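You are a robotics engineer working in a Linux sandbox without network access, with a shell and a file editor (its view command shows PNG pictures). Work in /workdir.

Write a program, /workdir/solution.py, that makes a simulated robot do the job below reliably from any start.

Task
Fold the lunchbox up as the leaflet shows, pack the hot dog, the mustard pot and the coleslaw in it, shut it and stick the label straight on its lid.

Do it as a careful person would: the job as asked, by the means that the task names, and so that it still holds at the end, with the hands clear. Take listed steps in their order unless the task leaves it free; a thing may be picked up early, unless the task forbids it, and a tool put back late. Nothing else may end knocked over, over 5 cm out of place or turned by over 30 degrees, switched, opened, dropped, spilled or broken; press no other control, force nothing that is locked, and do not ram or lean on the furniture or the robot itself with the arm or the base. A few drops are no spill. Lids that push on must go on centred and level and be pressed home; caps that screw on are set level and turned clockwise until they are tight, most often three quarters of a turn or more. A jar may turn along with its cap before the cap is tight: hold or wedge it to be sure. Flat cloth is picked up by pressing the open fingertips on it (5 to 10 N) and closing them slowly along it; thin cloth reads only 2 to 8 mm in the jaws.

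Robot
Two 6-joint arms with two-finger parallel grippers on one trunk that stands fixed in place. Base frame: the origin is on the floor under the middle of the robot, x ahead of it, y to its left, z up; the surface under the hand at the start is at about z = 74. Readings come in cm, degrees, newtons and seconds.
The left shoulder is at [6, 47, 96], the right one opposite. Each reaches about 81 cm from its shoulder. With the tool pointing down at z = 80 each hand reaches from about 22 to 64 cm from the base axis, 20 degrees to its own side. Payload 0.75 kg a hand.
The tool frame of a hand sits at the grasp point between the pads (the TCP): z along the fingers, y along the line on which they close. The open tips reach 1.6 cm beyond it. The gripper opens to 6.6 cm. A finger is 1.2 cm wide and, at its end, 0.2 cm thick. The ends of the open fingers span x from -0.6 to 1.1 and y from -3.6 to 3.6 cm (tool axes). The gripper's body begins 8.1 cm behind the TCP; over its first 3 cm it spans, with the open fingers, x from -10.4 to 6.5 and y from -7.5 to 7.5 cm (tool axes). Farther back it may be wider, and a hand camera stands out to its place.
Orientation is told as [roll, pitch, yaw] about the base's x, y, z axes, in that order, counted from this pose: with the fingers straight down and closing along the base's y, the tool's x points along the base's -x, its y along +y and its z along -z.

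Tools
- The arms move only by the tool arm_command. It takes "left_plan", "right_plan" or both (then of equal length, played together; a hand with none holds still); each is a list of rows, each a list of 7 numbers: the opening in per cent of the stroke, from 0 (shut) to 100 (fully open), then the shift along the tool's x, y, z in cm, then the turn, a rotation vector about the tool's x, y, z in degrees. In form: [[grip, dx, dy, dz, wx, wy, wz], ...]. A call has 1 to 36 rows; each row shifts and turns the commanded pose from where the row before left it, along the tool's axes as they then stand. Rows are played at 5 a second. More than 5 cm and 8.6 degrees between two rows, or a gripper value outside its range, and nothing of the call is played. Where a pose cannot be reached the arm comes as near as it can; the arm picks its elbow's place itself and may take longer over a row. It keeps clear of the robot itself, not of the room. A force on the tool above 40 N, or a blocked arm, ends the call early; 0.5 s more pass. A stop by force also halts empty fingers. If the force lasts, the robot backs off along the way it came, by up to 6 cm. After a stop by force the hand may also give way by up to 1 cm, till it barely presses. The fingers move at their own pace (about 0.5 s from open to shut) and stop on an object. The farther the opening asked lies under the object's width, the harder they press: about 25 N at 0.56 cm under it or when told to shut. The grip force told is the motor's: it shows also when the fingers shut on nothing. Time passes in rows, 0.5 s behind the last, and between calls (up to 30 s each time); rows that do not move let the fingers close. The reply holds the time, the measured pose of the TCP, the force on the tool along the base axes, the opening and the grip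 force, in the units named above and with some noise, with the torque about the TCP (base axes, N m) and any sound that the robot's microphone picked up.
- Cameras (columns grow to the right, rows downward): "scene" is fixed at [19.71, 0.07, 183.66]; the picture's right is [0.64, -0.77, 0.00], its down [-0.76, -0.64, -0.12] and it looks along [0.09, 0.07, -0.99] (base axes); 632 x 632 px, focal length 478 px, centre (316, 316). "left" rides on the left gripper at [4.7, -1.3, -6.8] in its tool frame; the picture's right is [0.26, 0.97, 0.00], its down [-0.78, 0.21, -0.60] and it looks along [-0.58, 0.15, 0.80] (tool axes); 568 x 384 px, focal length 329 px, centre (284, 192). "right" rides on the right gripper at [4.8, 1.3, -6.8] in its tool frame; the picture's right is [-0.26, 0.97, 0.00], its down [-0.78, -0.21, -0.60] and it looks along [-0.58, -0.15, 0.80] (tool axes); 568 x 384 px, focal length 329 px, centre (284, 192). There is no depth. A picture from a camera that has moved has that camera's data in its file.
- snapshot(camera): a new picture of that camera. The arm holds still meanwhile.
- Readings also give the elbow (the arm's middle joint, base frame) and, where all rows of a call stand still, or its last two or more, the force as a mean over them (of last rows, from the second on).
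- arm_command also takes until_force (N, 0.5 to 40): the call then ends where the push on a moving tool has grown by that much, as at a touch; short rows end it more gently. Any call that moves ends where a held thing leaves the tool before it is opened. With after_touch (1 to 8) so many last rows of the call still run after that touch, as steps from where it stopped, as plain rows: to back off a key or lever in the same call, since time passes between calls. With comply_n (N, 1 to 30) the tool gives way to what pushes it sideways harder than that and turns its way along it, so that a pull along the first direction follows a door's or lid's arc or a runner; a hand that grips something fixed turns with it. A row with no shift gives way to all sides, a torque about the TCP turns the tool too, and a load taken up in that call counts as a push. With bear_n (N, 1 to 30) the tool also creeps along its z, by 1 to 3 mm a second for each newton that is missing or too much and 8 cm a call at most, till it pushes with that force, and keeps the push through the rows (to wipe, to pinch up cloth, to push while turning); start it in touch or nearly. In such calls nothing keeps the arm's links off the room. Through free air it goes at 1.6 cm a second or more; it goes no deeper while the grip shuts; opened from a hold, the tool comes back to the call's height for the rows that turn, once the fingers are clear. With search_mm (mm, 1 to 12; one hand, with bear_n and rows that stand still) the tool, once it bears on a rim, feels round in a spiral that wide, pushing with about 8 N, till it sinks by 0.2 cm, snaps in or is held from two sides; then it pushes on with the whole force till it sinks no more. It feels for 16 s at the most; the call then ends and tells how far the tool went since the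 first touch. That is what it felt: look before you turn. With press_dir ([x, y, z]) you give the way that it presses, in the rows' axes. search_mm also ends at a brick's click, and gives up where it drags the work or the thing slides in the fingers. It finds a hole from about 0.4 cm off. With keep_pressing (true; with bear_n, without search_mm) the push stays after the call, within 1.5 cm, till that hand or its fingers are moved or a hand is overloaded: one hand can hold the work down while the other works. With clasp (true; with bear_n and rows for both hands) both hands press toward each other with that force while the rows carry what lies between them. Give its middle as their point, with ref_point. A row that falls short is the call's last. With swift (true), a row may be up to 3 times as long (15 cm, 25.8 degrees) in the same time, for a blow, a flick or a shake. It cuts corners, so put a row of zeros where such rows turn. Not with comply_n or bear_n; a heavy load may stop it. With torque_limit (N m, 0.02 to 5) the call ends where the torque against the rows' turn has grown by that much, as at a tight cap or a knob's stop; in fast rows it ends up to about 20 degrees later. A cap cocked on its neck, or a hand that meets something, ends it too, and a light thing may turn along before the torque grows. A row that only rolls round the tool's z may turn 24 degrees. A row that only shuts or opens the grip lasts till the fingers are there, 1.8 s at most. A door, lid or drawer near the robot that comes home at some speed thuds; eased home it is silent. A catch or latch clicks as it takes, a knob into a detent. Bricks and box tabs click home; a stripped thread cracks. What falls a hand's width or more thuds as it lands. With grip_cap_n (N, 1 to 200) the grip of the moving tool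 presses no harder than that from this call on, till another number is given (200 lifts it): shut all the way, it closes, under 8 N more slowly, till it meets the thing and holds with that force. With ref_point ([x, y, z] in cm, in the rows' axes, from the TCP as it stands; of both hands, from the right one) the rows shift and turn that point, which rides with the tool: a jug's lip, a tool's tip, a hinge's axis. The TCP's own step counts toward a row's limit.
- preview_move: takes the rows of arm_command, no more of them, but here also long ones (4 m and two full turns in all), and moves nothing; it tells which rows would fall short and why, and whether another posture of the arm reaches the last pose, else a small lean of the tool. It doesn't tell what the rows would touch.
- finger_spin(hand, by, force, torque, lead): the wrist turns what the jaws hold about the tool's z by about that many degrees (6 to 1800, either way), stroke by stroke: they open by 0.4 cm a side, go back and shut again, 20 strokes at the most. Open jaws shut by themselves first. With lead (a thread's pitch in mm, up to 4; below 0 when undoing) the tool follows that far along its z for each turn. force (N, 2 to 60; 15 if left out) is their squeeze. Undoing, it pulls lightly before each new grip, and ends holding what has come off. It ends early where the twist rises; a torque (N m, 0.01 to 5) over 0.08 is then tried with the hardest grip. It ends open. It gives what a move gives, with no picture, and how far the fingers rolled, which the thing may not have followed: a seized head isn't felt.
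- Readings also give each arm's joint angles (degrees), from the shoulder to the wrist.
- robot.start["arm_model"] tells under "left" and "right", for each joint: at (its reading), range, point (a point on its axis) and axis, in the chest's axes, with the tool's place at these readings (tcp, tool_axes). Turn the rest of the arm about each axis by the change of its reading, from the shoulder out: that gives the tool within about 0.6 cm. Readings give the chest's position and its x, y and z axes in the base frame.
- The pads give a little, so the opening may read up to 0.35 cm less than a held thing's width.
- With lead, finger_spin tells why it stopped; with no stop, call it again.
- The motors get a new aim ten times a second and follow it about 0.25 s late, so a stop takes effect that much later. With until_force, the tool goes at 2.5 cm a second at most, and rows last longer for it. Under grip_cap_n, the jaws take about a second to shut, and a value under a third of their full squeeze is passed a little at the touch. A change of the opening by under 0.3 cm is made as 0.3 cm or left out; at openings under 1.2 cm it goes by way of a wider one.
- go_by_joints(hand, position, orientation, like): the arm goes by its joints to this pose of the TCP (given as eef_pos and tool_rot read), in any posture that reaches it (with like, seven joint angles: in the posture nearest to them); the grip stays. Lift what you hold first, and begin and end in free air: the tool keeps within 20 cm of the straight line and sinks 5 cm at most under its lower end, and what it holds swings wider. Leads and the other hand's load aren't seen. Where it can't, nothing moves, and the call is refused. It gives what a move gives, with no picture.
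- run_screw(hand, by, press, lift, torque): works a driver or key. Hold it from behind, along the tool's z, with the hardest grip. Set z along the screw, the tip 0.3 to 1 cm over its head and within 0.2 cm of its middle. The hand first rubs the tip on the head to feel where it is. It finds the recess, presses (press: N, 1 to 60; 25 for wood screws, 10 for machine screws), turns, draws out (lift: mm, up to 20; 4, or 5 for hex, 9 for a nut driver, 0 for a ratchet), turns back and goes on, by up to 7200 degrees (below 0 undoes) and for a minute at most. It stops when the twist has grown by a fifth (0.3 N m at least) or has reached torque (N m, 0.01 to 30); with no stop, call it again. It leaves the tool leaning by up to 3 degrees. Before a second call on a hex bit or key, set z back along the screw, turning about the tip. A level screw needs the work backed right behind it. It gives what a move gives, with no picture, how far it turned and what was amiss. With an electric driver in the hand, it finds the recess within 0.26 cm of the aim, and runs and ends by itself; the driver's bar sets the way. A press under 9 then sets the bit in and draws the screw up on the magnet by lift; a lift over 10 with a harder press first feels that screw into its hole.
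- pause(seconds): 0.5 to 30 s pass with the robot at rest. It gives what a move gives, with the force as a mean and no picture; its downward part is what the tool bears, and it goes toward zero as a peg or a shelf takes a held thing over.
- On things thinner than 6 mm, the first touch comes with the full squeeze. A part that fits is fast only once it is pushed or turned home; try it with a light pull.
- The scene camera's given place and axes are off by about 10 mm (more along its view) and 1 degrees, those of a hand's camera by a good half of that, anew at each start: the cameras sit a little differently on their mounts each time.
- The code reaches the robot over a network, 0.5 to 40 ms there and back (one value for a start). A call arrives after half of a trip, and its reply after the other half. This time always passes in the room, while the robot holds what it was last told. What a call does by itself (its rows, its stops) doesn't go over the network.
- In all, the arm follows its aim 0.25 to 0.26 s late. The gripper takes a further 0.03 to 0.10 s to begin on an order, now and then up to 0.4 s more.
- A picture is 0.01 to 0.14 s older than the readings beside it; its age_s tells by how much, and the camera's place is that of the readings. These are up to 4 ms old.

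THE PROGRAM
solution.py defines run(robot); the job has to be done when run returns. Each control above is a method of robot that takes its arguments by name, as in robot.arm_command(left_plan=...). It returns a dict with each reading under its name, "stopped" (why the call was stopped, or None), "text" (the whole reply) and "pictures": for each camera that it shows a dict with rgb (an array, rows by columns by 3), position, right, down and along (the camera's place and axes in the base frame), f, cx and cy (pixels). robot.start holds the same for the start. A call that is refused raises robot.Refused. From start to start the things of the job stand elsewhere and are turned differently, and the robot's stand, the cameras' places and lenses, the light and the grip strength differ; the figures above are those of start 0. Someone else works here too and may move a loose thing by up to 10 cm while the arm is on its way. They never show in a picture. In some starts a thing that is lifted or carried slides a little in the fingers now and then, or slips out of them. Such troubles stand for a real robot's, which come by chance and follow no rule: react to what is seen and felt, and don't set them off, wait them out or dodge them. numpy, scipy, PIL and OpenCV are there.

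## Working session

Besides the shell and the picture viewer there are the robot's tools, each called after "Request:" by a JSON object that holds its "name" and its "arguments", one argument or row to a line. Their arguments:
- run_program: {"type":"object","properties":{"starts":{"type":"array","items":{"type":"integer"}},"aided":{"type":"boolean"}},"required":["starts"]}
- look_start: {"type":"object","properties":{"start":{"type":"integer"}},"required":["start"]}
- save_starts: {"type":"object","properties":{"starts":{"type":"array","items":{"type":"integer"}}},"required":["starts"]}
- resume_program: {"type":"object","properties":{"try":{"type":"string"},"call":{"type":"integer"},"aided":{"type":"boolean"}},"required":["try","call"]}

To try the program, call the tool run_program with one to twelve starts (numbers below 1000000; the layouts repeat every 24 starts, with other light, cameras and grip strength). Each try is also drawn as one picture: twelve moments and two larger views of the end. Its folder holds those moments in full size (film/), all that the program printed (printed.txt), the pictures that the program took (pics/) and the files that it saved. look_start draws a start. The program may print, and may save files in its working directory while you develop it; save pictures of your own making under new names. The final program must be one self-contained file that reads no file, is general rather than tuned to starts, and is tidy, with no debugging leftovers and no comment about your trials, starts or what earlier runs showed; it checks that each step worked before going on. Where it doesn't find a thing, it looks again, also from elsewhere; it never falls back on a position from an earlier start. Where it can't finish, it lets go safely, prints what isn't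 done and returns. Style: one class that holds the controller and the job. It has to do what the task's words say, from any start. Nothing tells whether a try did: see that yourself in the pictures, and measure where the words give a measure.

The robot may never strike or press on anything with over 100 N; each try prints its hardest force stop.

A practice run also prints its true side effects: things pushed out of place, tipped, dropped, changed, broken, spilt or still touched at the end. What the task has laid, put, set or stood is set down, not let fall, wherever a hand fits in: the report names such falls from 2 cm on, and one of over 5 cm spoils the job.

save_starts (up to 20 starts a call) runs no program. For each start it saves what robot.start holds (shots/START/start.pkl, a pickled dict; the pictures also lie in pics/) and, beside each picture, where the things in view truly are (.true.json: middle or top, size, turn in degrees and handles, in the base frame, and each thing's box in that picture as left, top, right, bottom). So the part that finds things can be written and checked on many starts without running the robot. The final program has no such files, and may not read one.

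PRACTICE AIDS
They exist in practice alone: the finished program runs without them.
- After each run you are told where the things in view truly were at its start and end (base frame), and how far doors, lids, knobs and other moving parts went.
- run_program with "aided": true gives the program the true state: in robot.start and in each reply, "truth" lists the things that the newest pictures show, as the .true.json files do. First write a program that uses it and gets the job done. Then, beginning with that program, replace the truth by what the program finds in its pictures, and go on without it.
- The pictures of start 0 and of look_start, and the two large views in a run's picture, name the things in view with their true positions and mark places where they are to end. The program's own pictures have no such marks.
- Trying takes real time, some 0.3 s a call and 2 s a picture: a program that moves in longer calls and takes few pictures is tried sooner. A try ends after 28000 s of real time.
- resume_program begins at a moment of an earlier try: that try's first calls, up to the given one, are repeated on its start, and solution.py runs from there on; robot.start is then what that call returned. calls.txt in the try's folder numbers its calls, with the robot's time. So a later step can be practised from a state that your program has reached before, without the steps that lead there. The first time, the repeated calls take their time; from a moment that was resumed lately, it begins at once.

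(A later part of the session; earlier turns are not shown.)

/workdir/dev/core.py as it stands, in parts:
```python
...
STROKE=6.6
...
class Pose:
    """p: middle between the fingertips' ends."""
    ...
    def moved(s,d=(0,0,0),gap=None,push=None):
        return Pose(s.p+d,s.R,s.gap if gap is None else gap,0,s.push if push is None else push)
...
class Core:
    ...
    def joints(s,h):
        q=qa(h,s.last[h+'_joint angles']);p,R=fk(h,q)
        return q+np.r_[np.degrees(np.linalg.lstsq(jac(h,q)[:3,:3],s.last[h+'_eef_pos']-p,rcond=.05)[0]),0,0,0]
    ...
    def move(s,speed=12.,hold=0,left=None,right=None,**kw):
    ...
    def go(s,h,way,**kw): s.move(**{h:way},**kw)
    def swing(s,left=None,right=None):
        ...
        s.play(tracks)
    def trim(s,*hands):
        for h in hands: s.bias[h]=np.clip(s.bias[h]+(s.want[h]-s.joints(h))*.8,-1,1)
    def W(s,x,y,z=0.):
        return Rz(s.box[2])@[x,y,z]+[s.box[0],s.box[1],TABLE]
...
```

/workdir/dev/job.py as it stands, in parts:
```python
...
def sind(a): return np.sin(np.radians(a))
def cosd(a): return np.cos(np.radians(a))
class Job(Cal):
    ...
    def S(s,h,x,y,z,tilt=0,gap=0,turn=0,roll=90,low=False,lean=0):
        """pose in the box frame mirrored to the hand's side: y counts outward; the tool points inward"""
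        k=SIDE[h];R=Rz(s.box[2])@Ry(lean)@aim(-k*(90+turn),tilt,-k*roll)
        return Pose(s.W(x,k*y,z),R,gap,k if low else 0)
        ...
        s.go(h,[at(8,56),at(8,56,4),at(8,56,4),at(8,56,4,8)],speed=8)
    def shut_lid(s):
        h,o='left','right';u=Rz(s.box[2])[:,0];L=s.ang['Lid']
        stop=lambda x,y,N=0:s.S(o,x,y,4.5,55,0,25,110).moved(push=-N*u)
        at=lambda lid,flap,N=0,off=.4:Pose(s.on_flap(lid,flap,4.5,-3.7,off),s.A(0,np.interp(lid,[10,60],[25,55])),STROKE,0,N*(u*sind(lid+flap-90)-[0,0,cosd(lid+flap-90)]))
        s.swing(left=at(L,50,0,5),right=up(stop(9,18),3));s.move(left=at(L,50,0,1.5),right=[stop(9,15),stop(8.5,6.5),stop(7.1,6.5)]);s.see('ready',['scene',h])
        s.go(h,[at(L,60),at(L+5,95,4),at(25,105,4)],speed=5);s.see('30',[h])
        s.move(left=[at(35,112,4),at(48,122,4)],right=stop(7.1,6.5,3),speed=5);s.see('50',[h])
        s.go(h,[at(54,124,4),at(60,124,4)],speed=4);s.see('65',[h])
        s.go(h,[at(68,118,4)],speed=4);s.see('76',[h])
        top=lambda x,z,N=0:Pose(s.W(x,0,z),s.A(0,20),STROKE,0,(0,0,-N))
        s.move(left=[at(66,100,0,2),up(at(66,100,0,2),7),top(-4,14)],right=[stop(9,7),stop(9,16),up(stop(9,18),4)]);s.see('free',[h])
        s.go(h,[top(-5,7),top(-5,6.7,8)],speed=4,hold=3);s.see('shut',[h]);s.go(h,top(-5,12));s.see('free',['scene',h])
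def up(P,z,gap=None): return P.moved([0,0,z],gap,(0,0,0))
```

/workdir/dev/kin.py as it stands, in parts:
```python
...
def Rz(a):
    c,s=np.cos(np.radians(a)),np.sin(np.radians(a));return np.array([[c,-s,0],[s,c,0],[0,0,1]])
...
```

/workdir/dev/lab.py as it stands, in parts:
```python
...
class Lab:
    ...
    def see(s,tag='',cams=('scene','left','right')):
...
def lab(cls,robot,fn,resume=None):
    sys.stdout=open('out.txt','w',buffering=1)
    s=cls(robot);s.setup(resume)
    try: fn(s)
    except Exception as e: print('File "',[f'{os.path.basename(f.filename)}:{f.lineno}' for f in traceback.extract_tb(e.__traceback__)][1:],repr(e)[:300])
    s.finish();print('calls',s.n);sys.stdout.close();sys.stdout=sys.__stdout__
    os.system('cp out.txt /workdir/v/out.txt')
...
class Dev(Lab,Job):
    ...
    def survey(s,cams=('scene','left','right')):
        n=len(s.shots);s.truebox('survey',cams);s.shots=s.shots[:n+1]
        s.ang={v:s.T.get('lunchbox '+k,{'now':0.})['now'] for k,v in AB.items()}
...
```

View /workdir/runs/075_start5/see.png

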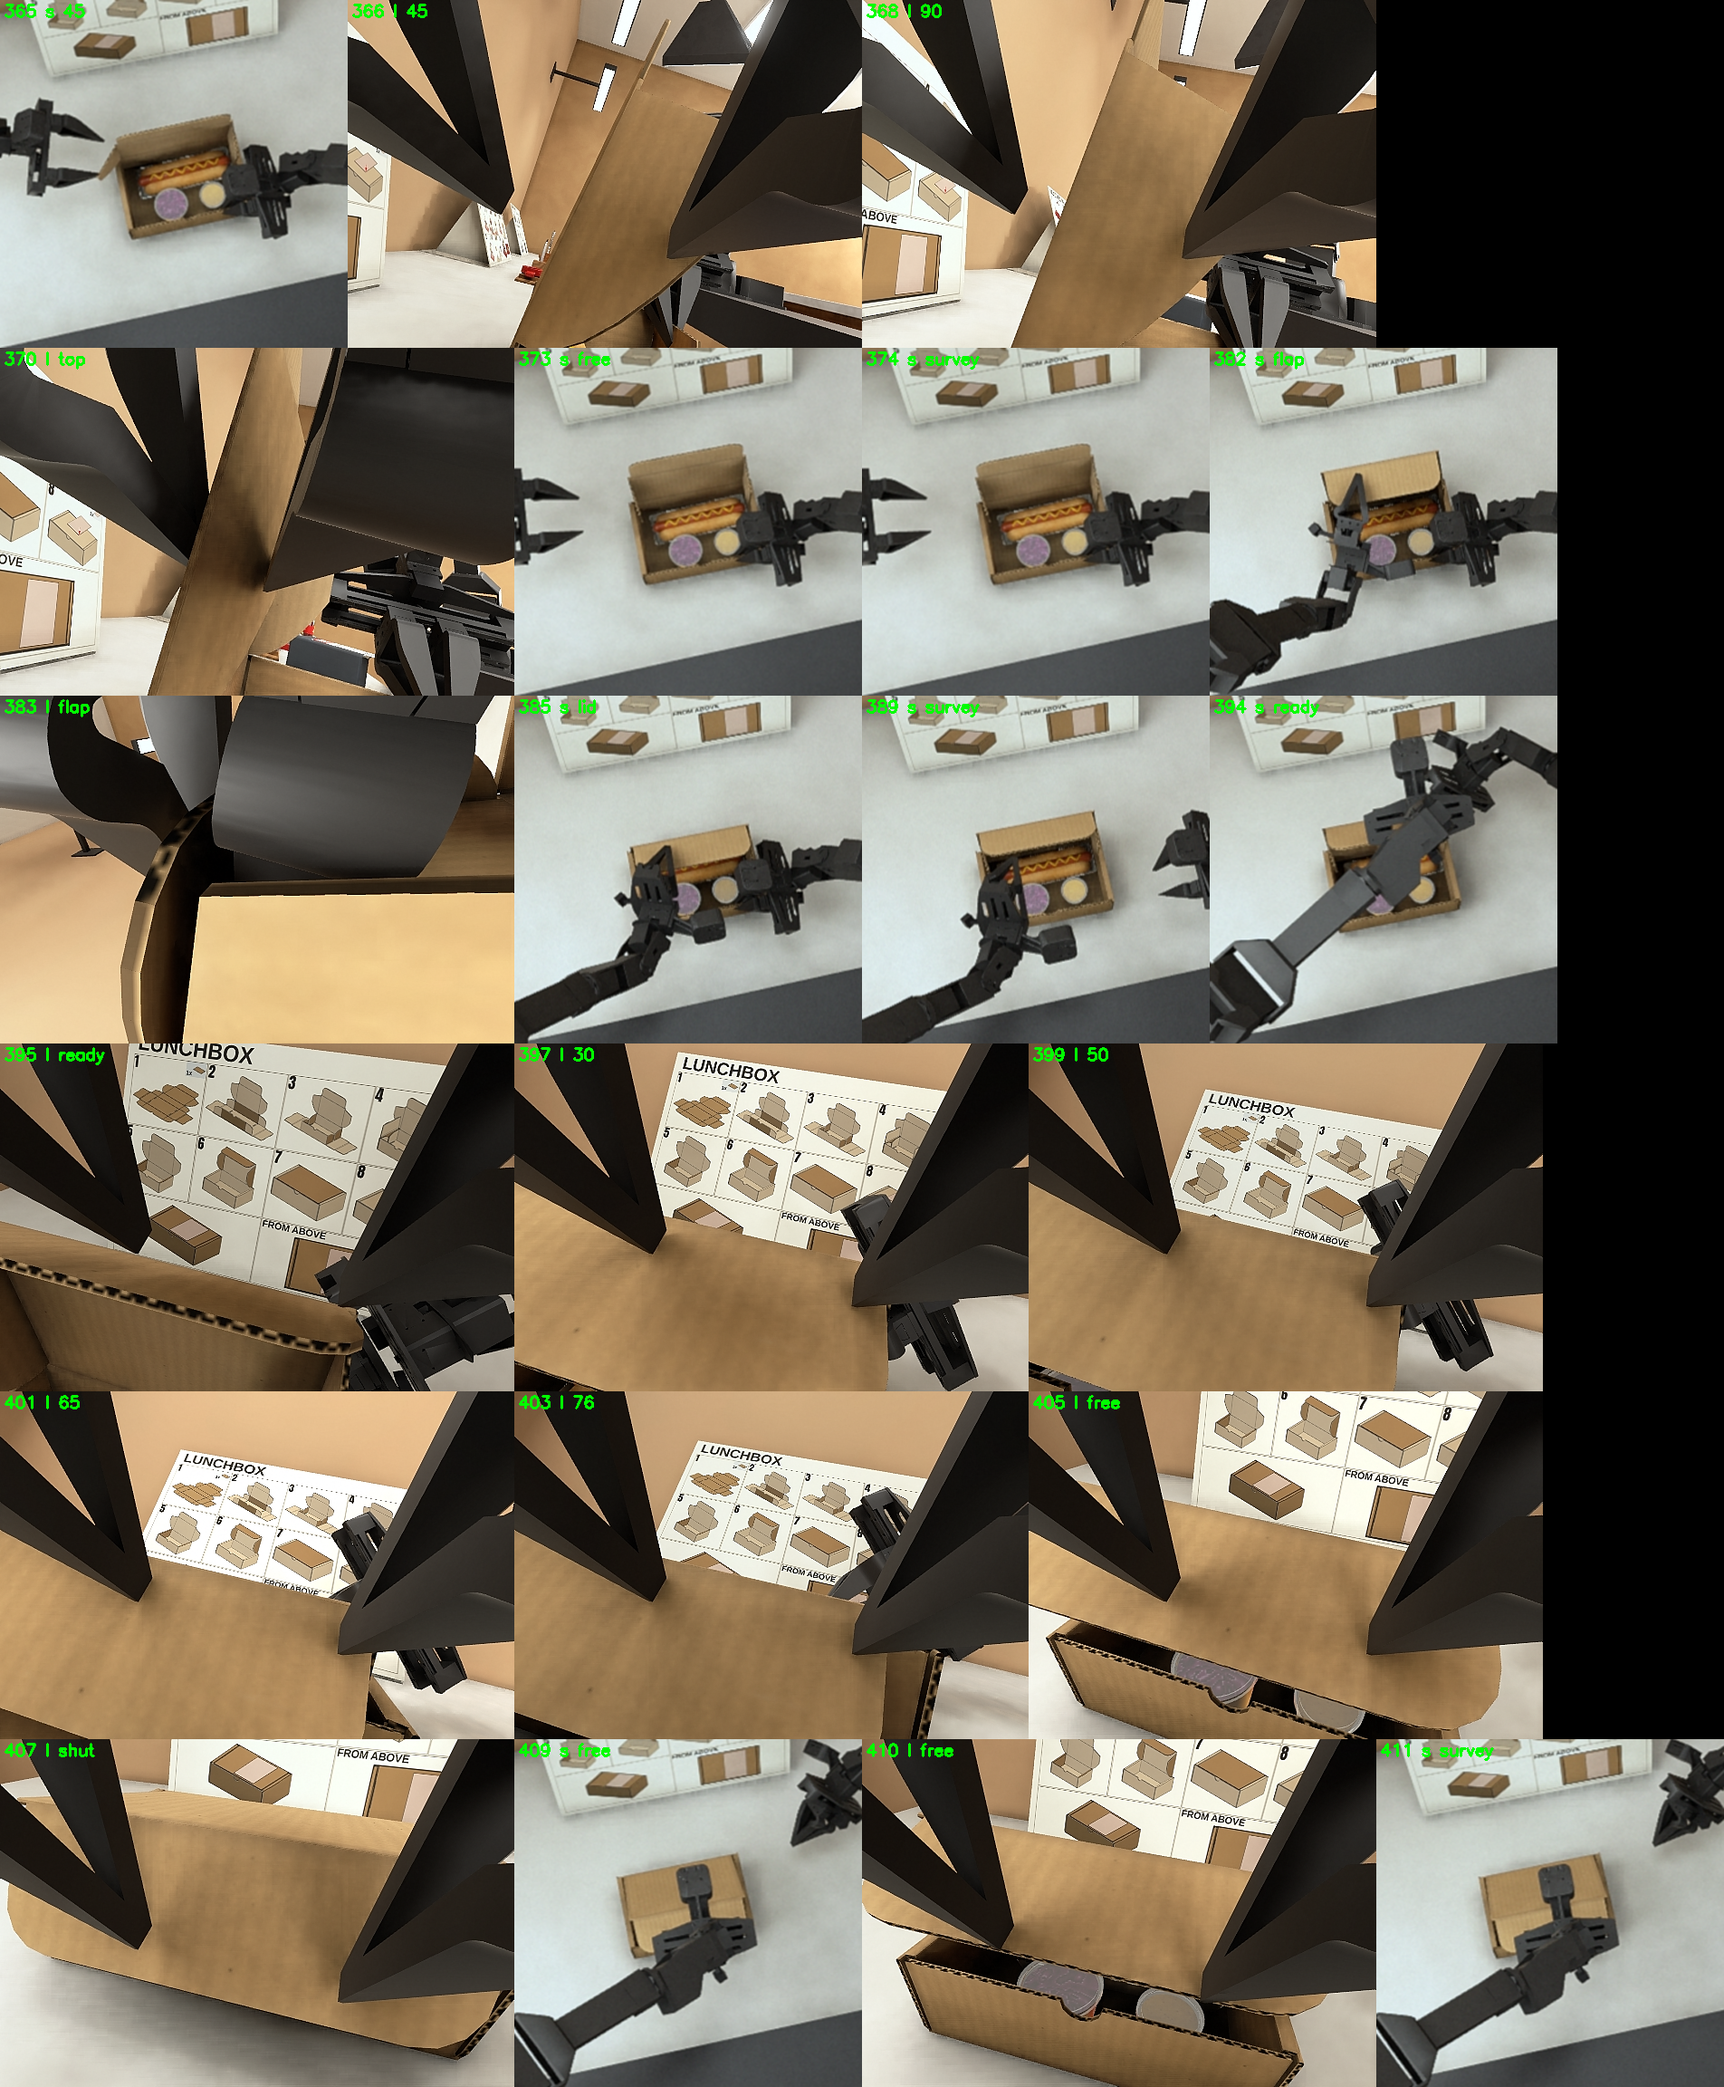

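```bash
cd /workdir; python3 - <<'E'
s=open('dev/job.py').read()
i=s.index("    def shut_lid(s):");j=s.index("def up(P,z")
s=s[:i]+'''    def shut_lid(s):
        h,o='left','right';u=Rz(s.box[2])[:,0];L=s.ang['Lid'];Y=-2.5
        stop=lambda x,y,N=0:s.S(o,x,y,4.5,55,0,25,110).moved(push=-N*u)
        def astride(x,z,lid,push=(0,0)):
            below=.15-(x-6.45)*cosd(lid)-(z-6.45)*sind(lid)
            R=s.S(h,0,0,0,28,roll=0,lean=min(24,np.degrees(np.arccos(np.clip(below/STROKE,-1,1)))-lid)).R
            return Pose(s.W(x,Y,z),R,STROKE,-np.sign(R[:,1]@u),push[0]*u-[0,0,push[1]])
        def at(lid,flap,push=(0,0),off=.25,r=4.1):
            return astride(6.45-12.5*sind(lid)-r*sind(lid+flap)+off*cosd(lid+flap),6.45+12.5*cosd(lid)+r*cosd(lid+flap)+off*sind(lid+flap),lid,push)
        s.swing(left=at(L,50,off=5),right=up(stop(9,18),3));s.move(left=at(L,50,off=1.5),right=[stop(9,15),stop(8.5,5),stop(7.1,5)]);s.see('ready',['scene'])
        s.go(h,[at(L,60),at(L+8,95,(1,4)),at(25,108,(1,4))],speed=5);s.see('25',[h])
        s.go(h,[at(35,114,(1,5)),at(48,117,(2,5))],speed=5);s.see('48',[h])
        s.go(h,[at(54,118,(2,5)),at(61,117,(2,5))],speed=4);s.see('61',[h])
        s.go(h,[at(69,112,(2,6))],speed=3);s.see('69',[h])
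        s.go(h,[astride(-6.7,7.1,74,(0,6)),astride(-6.9,7.0,84,(0,6)),astride(-6.9,6.9,90,(0,8))],speed=2,hold=5);s.see('shut',[h])
        s.move(left=up(s.goal[h],6),right=[stop(9,7),stop(9,16),up(stop(9,18),4)]);s.see('free',[h])
'''+s[j:]
open('dev/job.py','w').write(s)
E
cat > solution.py <<'E'
import sys; sys.path.insert(0,'/workdir/dev')
from lab import *
def exp(s):
    s.shut_lid();s.survey()
def run(robot): lab(Dev,robot,exp,('075_start5',391))
E
python3 dev/dry.py 5
```

```text
File " ['solution.py:4', 'job.py:226', 'core.py:98', 'core.py:46'] Unreachable('left far [46.78  2.07 97.96]')
calls 391
```

```bash
cd /workdir; python3 - <<'E'
s=open('dev/job.py').read()
s=s.replace("lean=min(24,np.degrees","lean=min(np.interp(lid,[0,30],[-5,20]),np.degrees")
open('dev/job.py','w').write(s)
E
python3 dev/dry.py 5
```

```text
  CLEAR[395] left/cam/T=0.0 left/rail/T=0.4
  CLEAR[397] left/cam/T=0.0 left/rail/T=0.0 left/rail/Lid=0.0 left/motor/T=0.0
  CLEAR[399] left/motor/T=0.0 left/rail/Lid=0.0 left/rail/T=0.0
  CLEAR[401] left/rail/T=0.0
  CLEAR[403] left/rail/T=0.0 left/motor/T=0.0
  CLEAR[405] left/motor/T=0.0 left/rail/T=0.0
dry ok, 20 s, calls 409
```

Request:
{"name": "resume_program", "arguments": {
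  "try": "075_start5",
  "call": 391,
  "aided": true
}}

```text
start 5: the program ran to its end; ended at 686 s after 18 calls; force stops 0; side effects: lunch box flap is still touched; picture: runs/077_start5/film.png
truly, at the start (base frame, cm): lunchbox middle [28.4, 3.4, 74.1], turned -85.0 degrees; hot dog middle [28.0, 33.9, 75.8], turned -180.0 degrees; lunchbox inside top [28.8, 3.4, 74.3], turned -85.0 degrees; mustard pot middle [44.0, 47.1, 75.3], turned 131.0 degrees; coleslaw middle [42.8, 35.3, 75.7], turned 57.0 degrees; label middle [31.0, -33.8, 81.5], turned -111.0 degrees; lunchbox right outer wall middle [29.6, -10.1, 74.1], turned to 0.0 degrees (shut 90.0, open 0.0); lunchbox front wall middle [18.9, 2.6, 74.1], turned to 0.0 degrees (shut 90.0, open 0.0); lunchbox back wall middle [37.9, 4.2, 74.1], turned to -0.0 degrees (shut 90.0, open 0.0); lunchbox right wall top middle [29.9, -13.5, 74.1], turned to 0.0 degrees (shut 90.0, open 0.0); lunchbox right front ear middle [20.1, -10.2, 74.1], turned to -0.0 degrees (shut 90.0, open 0.0); lunchbox right back ear middle [38.9, -8.6, 74.1], turned to 0.0 degrees (shut 90.0, open 0.0); lunchbox left inner wall middle [26.6, 23.7, 74.1], turned to 0.0 degrees (shut 90.0, open 0.0); lunchbox right inner wall middle [30.2, -16.9, 74.1], turned to 0.0 degrees (shut 90.0, open 0.0); lunchbox left back ear middle [36.7, 17.0, 74.1], turned to 0.0 degrees (shut 90.0, open 0.0); lunchbox left wall top middle [26.9, 20.3, 74.1], turned to 0.0 degrees (shut 90.0, open 0.0)
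truly, at the end (base frame, cm): lunchbox middle [37.7, 4.3, 74.1], turned -94.0 degrees; label middle [31.0, -33.8, 81.5], turned -111.0 degrees; lunchbox tuck flap middle [33.0, 4.6, 87.2], turned to 87.0 degrees (shut 90.0, open 0.0); lunchbox lid middle [39.5, 4.2, 84.8], turned to 45.0 degrees (shut 90.0, open 0.0); lunchbox right wall top middle [37.1, -5.7, 80.5], turned to 83.5 degrees (shut 90.0, open 0.0); lunchbox front wall middle [31.4, 4.7, 77.3], turned to 90.1 degrees (shut 90.0, open 0.0); lunchbox right inner wall middle [37.1, -5.3, 77.4], turned to 95.8 degrees (shut 90.0, open 0.0); lunchbox right outer wall middle [37.1, -6.0, 77.3], turned to 89.6 degrees (shut 90.0, open 0.0); lunchbox back wall middle [44.1, 3.9, 77.3], turned to 91.2 degrees (shut 90.0, open 0.0); lunchbox left wall top middle [38.4, 14.3, 80.5], turned to 82.0 degrees (shut 90.0, open 0.0); lunchbox left inner wall middle [38.4, 14.0, 77.4], turned to 97.3 degrees (shut 90.0, open 0.0); lunchbox left outer wall middle [38.4, 14.7, 77.3], turned to 89.6 degrees (shut 90.0, open 0.0); label feeder middle [33.5, -34.7, 77.7], turned -111.0 degrees; lunchbox leaflet middle [71.8, 2.6, 88.3], turned -91.0 degrees; pink runner stone middle [35.0, -56.0, 74.9], turned -90.0 degrees
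truly, parts that move: lunchbox right outer wall turns from 90 (shut) to 0 (open) degrees: 0 at the start, 0 to 89.6 on the way, 89.6 at the end; lunchbox front wall turns from 90 (shut) to 0 (open) degrees: 0 at the start, 0 to 90.1 on the way, 90.1 at the end; lunchbox back wall turns from 90 (shut) to 0 (open) degrees: -0 at the start, -0 to 91.2 on the way, 91.2 at the end; lunchbox right wall top turns from 90 (shut) to 0 (open) degrees: 0 at the start, 0 to 83.5 on the way, 83.5 at the end; lunchbox right front ear turns from 90 (shut) to 0 (open) degrees: -0 at the start, -0 to 89.6 on the way, 89.6 at the end; lunchbox right back ear turns from 90 (shut) to 0 (open) degrees: 0 at the start, 0 to 0 on the way, 0 at the end; lunchbox left inner wall turns from 90 (shut) to 0 (open) degrees: 0 at the start, 0 to 97.4 on the way, 97.3 at the end; lunchbox right inner wall turns from 90 (shut) to 0 (open) degrees: 0 at the start, 0 to 95.9 on the way, 95.8 at the end
```

```bash
cd /workdir; grep -v CLEAR v/out.txt
```

```text
[392] 670.2 L(8.3 -2.5 25.3) e(0 0 -1) F(-15 12 -6) g6.6 R(9.0 -18.1 7.5) e(-0 -1 -0) F(-14 -5 3) g0.0
[393] 672.4 L(6.1 -2.6 22.5) e(-1 -1 -0) F(17 -15 3) g6.6 R(7.1 -5.1 4.3) e(0 -1 -2) F(20 12 -8) g0.0
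  SEE[394] ready: 39.3 4.2 74.1 y-5 t0 B=89.6 T=46.9
[395] 675.2 L(2.2 -2.6 15.4) e(10 -1 12) F(-6 8 10) g6.6
  SEE[396] 25: 39.3 4.2 74.1 y-5 t0 B=91.2 Lid=8.3 T=101
[397] 677.0 L(0.2 -2.5 12.2) e(10 -0 16) F(12 -8 9) g6.6
  SEE[398] 48: 38.5 4.3 74.1 y-4 t0 Lid=24.1 T=117 rFE=89.6
[399] 678.4 L(-0.7 -2.5 10.2) e(8 0 13) F(9 -6 6) g6.6
  SEE[400] 61: 38.5 4.3 74.1 y-4 t0 Lid=39.9 T=122
[401] 679.6 L(-1.3 -2.5 9.0) e(9 -0 12) F(11 -8 7) g6.6
  SEE[402] 69: 38.5 4.3 74.1 y-4 t0 Lid=49.5
[403] 683.0 L(-2.5 -2.9 9.0) e(10 -4 23) F(-11 15 24) g6.6
  SEE[404] shut: 37.6 4.0 74.3 y-6 t2 B=89.5 Lid=65.4 T=125
[405] 685.4 L(-3.3 -2.5 12.9) e(2 0 2) F(-1 1 -5) g6.6 R(8.9 -18.1 8.4) e(-1 -1 -1) F(15 6 -6) g0.0
  SEE[406] free: 37.7 4.3 74.1 y-4 t0 B=91.2 Lid=45 T=87
  SEE[409] survey: 37.7 4.3 74.1 y-4 t0 
  box [37.67  4.57 -3.45] moved [-1.19 -0.08 -2.86]
calls 409
```

View /workdir/v/see.png

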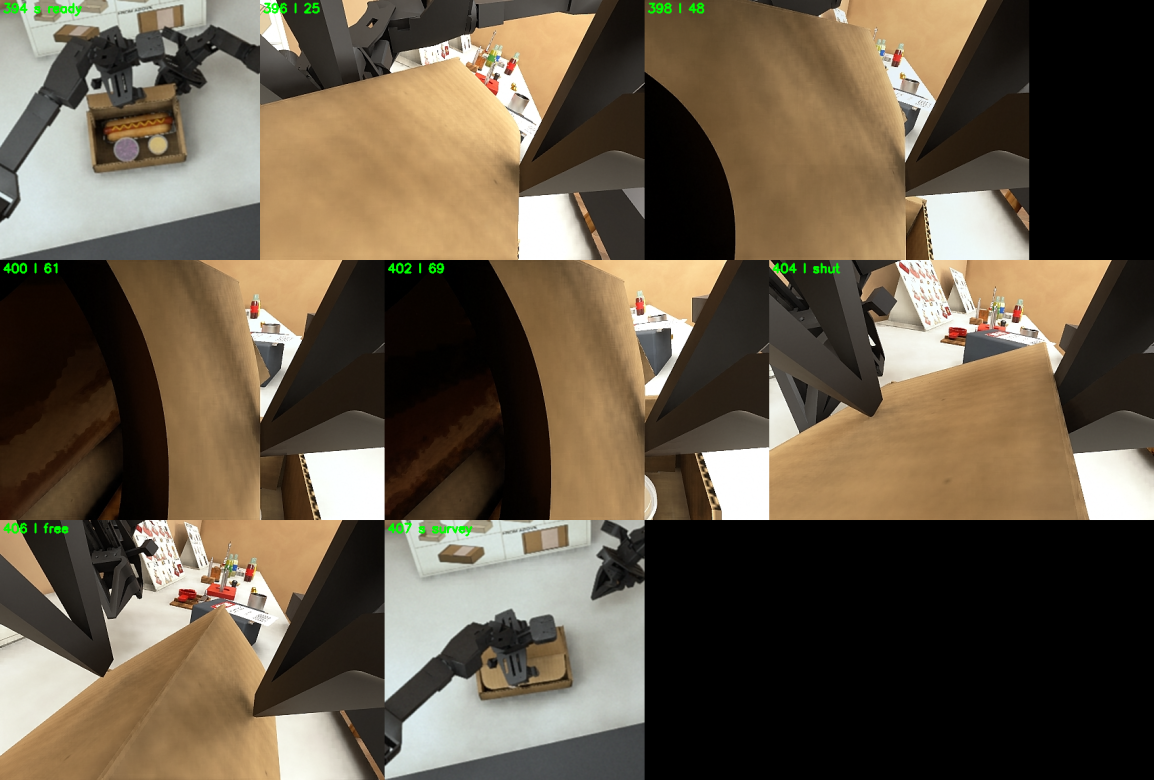

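```bash
cd /workdir; cat > dev/jerr.py <<'E'
import sys;sys.path.insert(0,'/workdir/dev')
from lab import *
st=pickle.load(open(f'/workdir/runs/{sys.argv[1]}/states.pkl','rb'));h=sys.argv[2]
for n in map(int,sys.argv[3:]):
    d=pickle.loads(st[n]);a=qa(h,d['last'][h+'_joint angles']);print(n,a,'err',a-d['want'][h],'F',d['last'][h+'_force'],d['last'][h+'_torque'])
E
python3 dev/jerr.py 077_start5 left 392 393 395 397 399 401 403 405; python3 dev/jerr.py 076_start5 left 393 396 398
```

```text
392 [-41.   41.2  40.7 -22.1  78.2  50.4] err [ 0.01  0.4  -0.69  0.15  0.52  0.13] F [-15.3, 12.4, -5.8] [0.02, -0.08, 0.05]
393 [-42.5  35.6  56.3 -23.   68.1  52.9] err [-0.08 -0.1   0.34 -0.21 -0.24  0.43] F [17.2, -14.9, 3.2] [0.14, 0.24, -0.15]
395 [-41.6  39.2  65.  -34.2  67.1  56. ] err [ 0.43 -0.93 -0.52  0.27 -0.87  0.84] F [-6.5, 7.5, 10.0] [0.0, -1.03, 0.27]
397 [-45.6  33.3  81.1 -31.5  49.   61. ] err [ 0.59 -1.38 -0.56  0.3  -0.17  1.09] F [11.8, -7.7, 8.9] [0.05, -0.25, -0.15]
399 [-50.2  29.5  92.5 -24.8  30.9  60.3] err [ 0.56 -1.18 -0.42  0.4  -0.02  1.1 ] F [9.0, -5.7, 6.3] [0.12, -0.22, -0.11]
401 [-53.8  28.1  99.7 -14.3  17.5  52.8] err [ 0.74 -1.02 -0.17 -0.16 -0.41  1.71] F [11.0, -7.5, 6.8] [0.22, -0.37, -0.02]
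403 [-49.1  31.9  90.8 -33.9  37.1  65. ] err [ 0.39 -2.29 -0.18  0.09 -0.74  1.77] F [-11.4, 15.1, 24.3] [0.15, -1.7, 0.52]
405 [-49.4  28.1  88.2 -29.   45.2  56.8] err [ 0.09 -0.15 -0.11  0.28 -0.07 -0.02] F [-0.6, 1.4, -5.2] [-0.17, -0.17, 0.11]
393 [-60.4  37.7  51.3  20.5  77.2 -62.1] err [-0.09  0.14 -0.11 -0.06  0.15 -0.07] F [11.6, -20.7, 4.2] [0.2, 0.21, 0.08]
396 [-68.2  32.3  77.6  35.   58.9 -83.4] err [ 0.12 -0.63  0.25 -0.14 -0.39  0.39] F [4.4, -15.5, 2.6] [0.35, 0.07, 0.19]
398 [ -74.3   37.1   86.9   57.    55.2 -108.5] err [ 0.09  0.01 -0.21 -0.31  0.06  0.35] F [-1.0, -4.9, 6.1] [0.07, -0.04, 0.17]
```

```bash
cd /workdir; python3 - <<'E'
s=open('dev/job.py').read()
i=s.index("    def shut_lid(s):");j=s.index("def up(P,z")
s=s[:i]+'''    def shut_lid(s):
        h,o='left','right';u=Rz(s.box[2])[:,0];L=s.ang['Lid'];Y=-1.5
        stop=lambda x,y,N=0:s.S(o,x,y,4.5,55,0,25,110).moved(push=-N*u)
        def astride(x,z,lid,gap,finger,N):
            return Pose(s.W(x,Y,z),s.S(h,0,0,0,13,roll=0,lean=lid).R,gap,finger,(0,0,-N))
        def at(lid,flap,N=0,gap=4.9,off=.25,r=4):
            x,z=-12.5*sind(lid)-r*sind(lid+flap)+off*cosd(lid+flap),12.5*cosd(lid)+r*cosd(lid+flap)+off*sind(lid+flap)
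            lean=np.degrees(np.arccos(np.clip((.15-x*cosd(lid)-z*sind(lid))/gap,-1,1)))-lid
            return astride(6.45+x,6.45+z,min(np.interp(lid,[0,30],[-10,0]),lean),gap,front,N)
        on_lid=lambda lid,lean,gap,N=5,d=4.3:astride(6.45-(12.5-d)*sind(lid),6.7+(12.5-d)*cosd(lid),lean,gap,-front,N)
        front=-np.sign(s.S(h,0,0,0,13,roll=0).R[:,1]@u)
        s.swing(left=at(L,50,0,6.2,4),right=up(stop(9,18),3));s.move(left=at(L,50,0,6.2,1.5),right=[stop(9,15),stop(8.5,4.5),stop(7.1,4.5)]);s.see('ready',['scene'])
        s.go(h,[at(L,60,0,6.2),at(L+8,92,4,6.2),at(25,102,4,6.2)],speed=5);s.see('25',[h])
        for lid,flap in((36,110),(48,114),(60,116),(68,114)):
            s.trim(h,2.5);s.go(h,at(lid,flap,5),speed=4);s.see(str(lid),[h]);print(s.bias[h])
        s.trim(h,2.5);s.go(h,on_lid(71,-22,STROKE),speed=3,hold=2);s.see('open',[h])
        s.go(h,[on_lid(80,-8,STROKE),on_lid(90,0,STROKE,d=3.5)],speed=2,hold=5);s.see('shut',[h]);s.bias[h]=np.zeros(6)
        s.move(left=up(s.goal[h],6),right=[stop(9,7),stop(9,16),up(stop(9,18),4)]);s.see('free',[h])
'''+s[j:]
open('dev/job.py','w').write(s)
s=open('dev/core.py').read()
s=s.replace('''    def trim(s,*hands):
        for h in hands: s.bias[h]=np.clip(s.bias[h]+(s.want[h]-s.joints(h))*.8,-1,1)''','''    def trim(s,h,limit=1):
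        s.bias[h]=np.clip(s.bias[h]+(s.want[h]-s.joints(h))*.8,-limit,limit)''')
open('dev/core.py','w').write(s)
E
python3 dev/dry.py 5
```

```text
  CLEAR[393] right/cam/rW=0.5
File " ['solution.py:4', 'job.py:228', 'core.py:92', 'lab.py:86', 'core.py:67', 'core.py:51', 'core.py:48'] Unreachable('right limit [47.32  0.06 78.5 ] [32.68 67.81 43.76 56.84 71.86  4.52]')
calls 392
```

```bash
cd /workdir; sed -i 's/stop(8.5,4.5),stop(7.1,4.5)/stop(8.5,5.5),stop(7.1,4.5)/' dev/job.py; python3 dev/dry.py 5
```

```text
  CLEAR[393] right/cam/rW=0.5
  CLEAR[395] left/cam/T=0.3
  CLEAR[397] left/cam/T=0.5
  CLEAR[399] left/rail/T=0.0
  CLEAR[401] left/rail/T=0.0
  CLEAR[407] left/rail/T=0.0
  CLEAR[409] left/rail/T=0.0
dry ok, 21 s, calls 413
```

Request:
{"name": "resume_program", "arguments": {
  "try": "075_start5",
  "call": 391,
  "aided": true
}}

```text
start 5: the program ran to its end; ended at 688 s after 22 calls; force stops 0; side effects: lunch box flap is still touched; picture: runs/078_start5/film.png
truly, at the start (base frame, cm): lunchbox middle [28.4, 3.4, 74.1], turned -85.0 degrees; hot dog middle [28.0, 33.9, 75.8], turned -180.0 degrees; lunchbox inside top [28.8, 3.4, 74.3], turned -85.0 degrees; mustard pot middle [44.0, 47.1, 75.3], turned 131.0 degrees; coleslaw middle [42.8, 35.3, 75.7], turned 57.0 degrees; label middle [31.0, -33.8, 81.5], turned -111.0 degrees; lunchbox right outer wall middle [29.6, -10.1, 74.1], turned to 0.0 degrees (shut 90.0, open 0.0); lunchbox front wall middle [18.9, 2.6, 74.1], turned to 0.0 degrees (shut 90.0, open 0.0); lunchbox back wall middle [37.9, 4.2, 74.1], turned to -0.0 degrees (shut 90.0, open 0.0); lunchbox right wall top middle [29.9, -13.5, 74.1], turned to 0.0 degrees (shut 90.0, open 0.0);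 lunchbox right front ear middle [20.1, -10.2, 74.1], turned to -0.0 degrees (shut 90.0, open 0.0); lunchbox right back ear middle [38.9, -8.6, 74.1], turned to 0.0 degrees (shut 90.0, open 0.0); lunchbox left inner wall middle [26.6, 23.7, 74.1], turned to 0.0 degrees (shut 90.0, open 0.0); lunchbox right inner wall middle [30.2, -16.9, 74.1], turned to 0.0 degrees (shut 90.0, open 0.0); lunchbox left back ear middle [36.7, 17.0, 74.1], turned to 0.0 degrees (shut 90.0, open 0.0); lunchbox left wall top middle [26.9, 20.3, 74.1], turned to 0.0 degrees (shut 90.0, open 0.0)
truly, at the end (base frame, cm): lunchbox middle [41.2, 2.9, 74.1], turned -107.0 degrees; label middle [31.0, -33.8, 81.5], turned -111.0 degrees; lunchbox tuck flap middle [34.5, 5.0, 87.9], turned to -5.7 degrees (shut 90.0, open 0.0); lunchbox lid middle [42.0, 2.7, 83.4], turned to 60.8 degrees (shut 90.0, open 0.0); lunchbox front wall middle [35.1, 4.8, 77.3], turned to 90.6 degrees (shut 90.0, open 0.0); lunchbox right lid wing middle [38.1, -5.8, 81.4], turned to 89.3 degrees (shut 90.0, open 0.0); lunchbox right wall top middle [38.3, -6.7, 80.5], turned to 83.4 degrees (shut 90.0, open 0.0); lunchbox right outer wall middle [38.2, -7.0, 77.3], turned to 89.6 degrees (shut 90.0, open 0.0); lunchbox right inner wall middle [38.4, -6.3, 77.4], turned to 95.9 degrees (shut 90.0, open 0.0); lunchbox left wall top middle [44.1, 12.6, 80.5], turned to 81.9 degrees (shut 90.0, open 0.0); lunchbox back wall middle [47.3, 1.1, 77.3], turned to 90.9 degrees (shut 90.0, open 0.0); lunchbox left outer wall middle [44.2, 12.9, 77.3], turned to 89.6 degrees (shut 90.0, open 0.0); label feeder middle [33.5, -34.7, 77.7], turned -111.0 degrees; lunchbox leaflet middle [71.8, 2.6, 88.3], turned -91.0 degrees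; pink runner stone middle [35.0, -56.0, 74.9], turned -90.0 degrees
truly, parts that move: lunchbox right outer wall turns from 90 (shut) to 0 (open) degrees: 0 at the start, 0 to 89.6 on the way, 89.6 at the end; lunchbox front wall turns from 90 (shut) to 0 (open) degrees: 0 at the start, 0 to 91.1 on the way, 90.6 at the end; lunchbox back wall turns from 90 (shut) to 0 (open) degrees: -0 at the start, -0 to 90.9 on the way, 90.9 at the end; lunchbox right wall top turns from 90 (shut) to 0 (open) degrees: 0 at the start, 0 to 83.4 on the way, 83.4 at the end; lunchbox right front ear turns from 90 (shut) to 0 (open) degrees: -0 at the start, -0 to 89.6 on the way, 89.6 at the end; lunchbox right back ear turns from 90 (shut) to 0 (open) degrees: 0 at the start, 0 to 0 on the way, 0 at the end; lunchbox left inner wall turns from 90 (shut) to 0 (open) degrees: 0 at the start, 0 to 97.4 on the way, 97.3 at the end; lunchbox right inner wall turns from 90 (shut) to 0 (open) degrees: 0 at the start, 0 to 95.9 on the way, 95.9 at the end
```

```bash
cd /workdir; grep -v CLEAR v/out.txt
```

```text
[392] 669.6 L(7.5 -1.5 24.7) e(-0 -0 -2) F(-12 12 -5) g6.2 R(9.0 -18.1 7.4) e(-0 -1 -1) F(-15 -5 3) g0.0
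[393] 671.6 L(6.0 -1.5 22.8) e(-1 -0 -1) F(17 -19 5) g6.2 R(7.3 -4.7 4.4) e(2 -2 -1) F(21 13 -8) g0.0
  SEE[394] ready: 40.2 5.4 74.1 y-13 t0 B=89.6 Lid=0.7 T=47.7
[395] 674.2 L(2.3 -1.4 18.6) e(12 1 29) F(9 -3 35) g6.2
  SEE[396] 25: 40.2 5.4 74.2 y-13 t0 Lid=10.5 rFE=89.6
[397] 676.1 L(-3.4 -2.5 13.9) e(-26 -10 5) F(-8 1 17) g5.0
  SEE[398] 36: 40.0 3.4 76.2 y-11 t19 Lid=72.5 T=8.7
[-0.5   1.96  0.71 -0.93  0.16  0.02]
[399] 677.8 L(-3.9 -2.1 9.6) e(-21 -6 -19) F(-15 -2 6) g5.2
  SEE[400] 48: 41.5 3.0 75.9 y-13 t16 B=87.9 Lid=91.5 T=-0.6 rW=89.5
[ 1.18  2.5  -0.08  0.59 -0.62 -0.02]
[401] 679.5 L(-2.8 -1.5 9.2) e(-3 -0 -5) F(-14 -3 8) g5.3
  SEE[402] 60: 42.5 2.9 75.9 y-17 t16 T=13.7
[ 2.5   1.15 -0.55  1.64 -0.72 -1.19]
[403] 681.2 L(-3.3 -1.4 7.2) e(-2 1 -12) F(-18 3 10) g5.3
  SEE[404] 68: 42.9 2.7 75.0 y-17 t7 
[ 2.5   0.78 -0.73  1.26 -0.54 -1.12]
[405] 682.8 L(-3.6 -1.2 8.5) e(9 3 4) F(-13 6 -3) g6.6
  SEE[406] open: 42.8 2.8 74.1 y-17 t0 B=89.5 Lid=75.5 T=17.7
[407] 685.8 L(-4.7 -0.7 6.8) e(13 8 1) F(-16 14 7) g6.6
  SEE[408] shut: 42.3 3.1 74.1 y-18 t0 Lid=89.1 T=-30
[409] 688.2 L(-5.6 -1.4 12.8) e(3 1 1) F(-2 1 -6) g6.6 R(8.9 -18.1 8.4) e(-1 -1 -1) F(15 6 -7) g0.0
  SEE[410] free: 41.2 2.9 74.1 y-17 t0 Lid=60.9 T=-5.7
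  SEE[413] survey: 41.2 2.9 74.1 y-17 t0 
  box [ 41.15   3.21 -16.77] moved [  2.29  -1.44 -16.18]
calls 413
```

View /workdir/v/see.png

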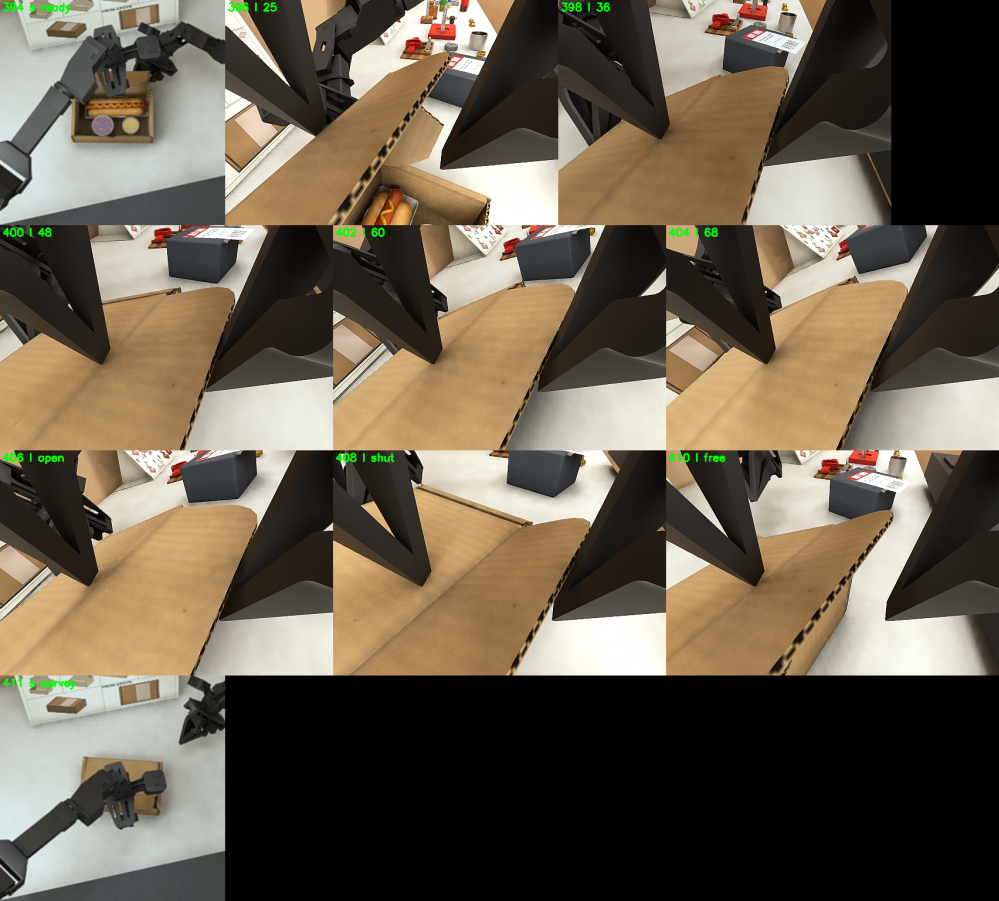

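```bash
cd /workdir; sed -i 's/s.swing(left=at(L,50,0,6.2,4),right=up(stop(9,18),3));/s.go(h,up(s.goal[h],7));s.swing(left=at(L,50,0,6.2,8).moved(-4*u),right=up(stop(9,18),3));s.see("swung",["scene"]);/' dev/job.py; python3 dev/dry.py 5
```

```text
  CLEAR[395] right/cam/rW=0.5
  CLEAR[397] left/cam/T=0.3
  CLEAR[399] left/cam/T=0.5
  CLEAR[401] left/rail/T=0.0
  CLEAR[403] left/rail/T=0.0
  CLEAR[409] left/rail/T=0.0
  CLEAR[411] left/rail/T=0.0
dry ok, 22 s, calls 415
```

Request:
{"name": "resume_program", "arguments": {
  "try": "075_start5",
  "call": 391,
  "aided": true
}}

```text
start 5: the program ran to its end; ended at 690 s after 27 calls; force stops 0; side effects: none; picture: runs/079_start5/film.png
truly, at the start (base frame, cm): lunchbox middle [28.4, 3.4, 74.1], turned -85.0 degrees; hot dog middle [28.0, 33.9, 75.8], turned -180.0 degrees; lunchbox inside top [28.8, 3.4, 74.3], turned -85.0 degrees; mustard pot middle [44.0, 47.1, 75.3], turned 131.0 degrees; coleslaw middle [42.8, 35.3, 75.7], turned 57.0 degrees; label middle [31.0, -33.8, 81.5], turned -111.0 degrees; lunchbox right outer wall middle [29.6, -10.1, 74.1], turned to 0.0 degrees (shut 90.0, open 0.0); lunchbox front wall middle [18.9, 2.6, 74.1], turned to 0.0 degrees (shut 90.0, open 0.0); lunchbox back wall middle [37.9, 4.2, 74.1], turned to -0.0 degrees (shut 90.0, open 0.0); lunchbox right wall top middle [29.9, -13.5, 74.1], turned to 0.0 degrees (shut 90.0, open 0.0); lunchbox right front ear middle [20.1, -10.2, 74.1], turned to -0.0 degrees (shut 90.0, open 0.0); lunchbox right back ear middle [38.9, -8.6, 74.1], turned to 0.0 degrees (shut 90.0, open 0.0); lunchbox left inner wall middle [26.6, 23.7, 74.1], turned to 0.0 degrees (shut 90.0, open 0.0); lunchbox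 right inner wall middle [30.2, -16.9, 74.1], turned to 0.0 degrees (shut 90.0, open 0.0); lunchbox left back ear middle [36.7, 17.0, 74.1], turned to 0.0 degrees (shut 90.0, open 0.0); lunchbox left wall top middle [26.9, 20.3, 74.1], turned to 0.0 degrees (shut 90.0, open 0.0)
truly, at the end (base frame, cm): label middle [31.0, -33.8, 81.5], turned -111.0 degrees; lunchbox lid middle [38.1, 4.7, 80.2], turned to 90.9 degrees (shut 90.0, open 0.0); lunchbox front wall middle [31.6, 5.0, 77.3], turned to 89.2 degrees (shut 90.0, open 0.0); lunchbox tuck flap middle [31.9, 5.0, 77.2], turned to 88.7 degrees (shut 90.0, open 0.0); lunchbox right wall top middle [37.5, -5.3, 80.5], turned to 83.4 degrees (shut 90.0, open 0.0); lunchbox right lid wing middle [37.5, -4.6, 77.9], turned to 89.1 degrees (shut 90.0, open 0.0); lunchbox right front ear middle [33.9, -5.1, 77.2], turned to 89.6 degrees (shut 90.0, open 0.0); lunchbox right inner wall middle [37.5, -5.0, 77.4], turned to 95.9 degrees (shut 90.0, open 0.0); lunchbox right outer wall middle [37.4, -5.7, 77.3], turned to 89.6 degrees (shut 90.0, open 0.0); lunchbox left wall top middle [38.7, 14.7, 80.5], turned to 81.9 degrees (shut 90.0, open 0.0); lunchbox back wall middle [44.4, 4.3, 77.3], turned to 91.2 degrees (shut 90.0, open 0.0); lunchbox left outer wall middle [38.7, 15.0, 77.3], turned to 89.6 degrees (shut 90.0, open 0.0); label feeder middle [33.5, -34.7, 77.7], turned -111.0 degrees; lunchbox leaflet middle [71.8, 2.6, 88.3], turned -91.0 degrees; pink runner stone middle [35.0, -56.0, 74.9], turned -90.0 degrees
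truly, parts that move: lunchbox right outer wall turns from 90 (shut) to 0 (open) degrees: 0 at the start, 0 to 89.6 on the way, 89.6 at the end; lunchbox front wall turns from 90 (shut) to 0 (open) degrees: 0 at the start, 0 to 90.1 on the way, 89.2 at the end; lunchbox back wall turns from 90 (shut) to 0 (open) degrees: -0 at the start, -0 to 91.2 on the way, 91.2 at the end; lunchbox right wall top turns from 90 (shut) to 0 (open) degrees: 0 at the start, 0 to 83.4 on the way, 83.4 at the end; lunchbox right front ear turns from 90 (shut) to 0 (open) degrees: -0 at the start, -0 to 89.6 on the way, 89.6 at the end; lunchbox right back ear turns from 90 (shut) to 0 (open) degrees: 0 at the start, 0 to 0 on the way, 0 at the end; lunchbox left inner wall turns from 90 (shut) to 0 (open) degrees: 0 at the start, 0 to 97.4 on the way, 97.4 at the end; lunchbox right inner wall turns from 90 (shut) to 0 (open) degrees: 0 at the start, 0 to 95.9 on the way, 95.9 at the end
```

```bash
cd /workdir; grep -v CLEAR v/out.txt
```

```text
[392] 665.1 L(-2.4 4.1 29.3) e(-1 0 -0) F(0 0 -6) g4.0
[393] 669.9 L(5.8 -1.5 28.1) e(-0 -0 -2) F(-17 18 -10) g6.2 R(9.0 -18.1 7.4) e(-0 -1 -1) F(-16 -4 4) g0.0
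  SEE[394] swung: 38.9 4.4 74.1 y-1 t0 B=91.1
[395] 672.2 L(6.0 -1.6 22.8) e(-1 -1 -1) F(16 -19 5) g6.2 R(7.0 -4.5 4.3) e(-1 0 -2) F(20 12 -8) g0.0
  SEE[396] ready: 38.9 4.4 74.1 y-1 t0 
[397] 674.8 L(0.6 -1.7 15.2) e(-4 -2 -5) F(2 -3 7) g6.2
  SEE[398] 25: 38.9 4.4 74.1 y-1 t0 Lid=28.7 T=103
[399] 676.7 L(-0.7 -1.6 14.1) e(1 -1 6) F(2 -1 2) g4.8
   !! stopped in row 4 (left hand): the held thing left the tool; the commanded pose is now the measured one
[402] 679.0 L(-0.7 -1.6 14.0) e(1 -1 6) F(9 -13 3) g4.8
  SEE[403] 36: 38.9 4.4 74.1 y-1 t0 Lid=32.2 T=107 rFE=89.6
[ 0.21 -0.28 -0.25  0.35  0.16 -0.3 ]
[404] 680.2 L(-1.8 -1.6 11.8) e(-0 -1 3) F(6 -13 4) g4.8
  SEE[405] 48: 38.9 4.4 74.1 y-1 t0 Lid=45.9 T=113
[ 0.25  0.11  0.01  0.19 -0.14 -0.1 ]
[406] 681.4 L(-2.8 -1.6 9.7) e(-3 -1 1) F(3 -11 3) g4.8
  SEE[407] 60: 39.0 4.4 74.1 y-1 t0 Lid=60
[ 0.26  0.19  0.35  0.36 -0.64 -0.15]
[408] 682.4 L(-3.2 -1.4 7.7) e(-2 1 -7) F(-1 -4 7) g4.8
  SEE[409] 68: 39.1 4.5 74.1 y-2 t0 Lid=73.3 T=112
[ 0.47  0.34  0.17  0.46 -0.54 -0.16]
[410] 684.0 L(-3.8 -1.0 8.0) e(6 5 -1) F(-1 5 -4) g6.6
  SEE[411] open: 38.3 4.6 74.1 y-3 t0 F=87.9 Lid=69.7 T=101
[412] 687.0 L(-5.2 -1.0 6.5) e(8 5 -2) F(-6 10 4) g6.6
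  SEE[413] shut: 38.1 4.6 74.1 y-3 t0 Lid=90.9 T=88.7 rW=89.1
[414] 689.4 L(-5.6 -1.4 12.9) e(3 1 2) F(-0 1 -6) g6.6 R(9.0 -18.1 8.4) e(-0 -1 -1) F(15 8 -7) g0.0
  SEE[415] free: 38.1 4.7 74.1 y-3 t0 
  SEE[418] survey: 38.1 4.7 74.1 y-3 t0 
  box [38.01  4.93 -3.32] moved [-0.85  0.28 -2.73]
calls 418
```

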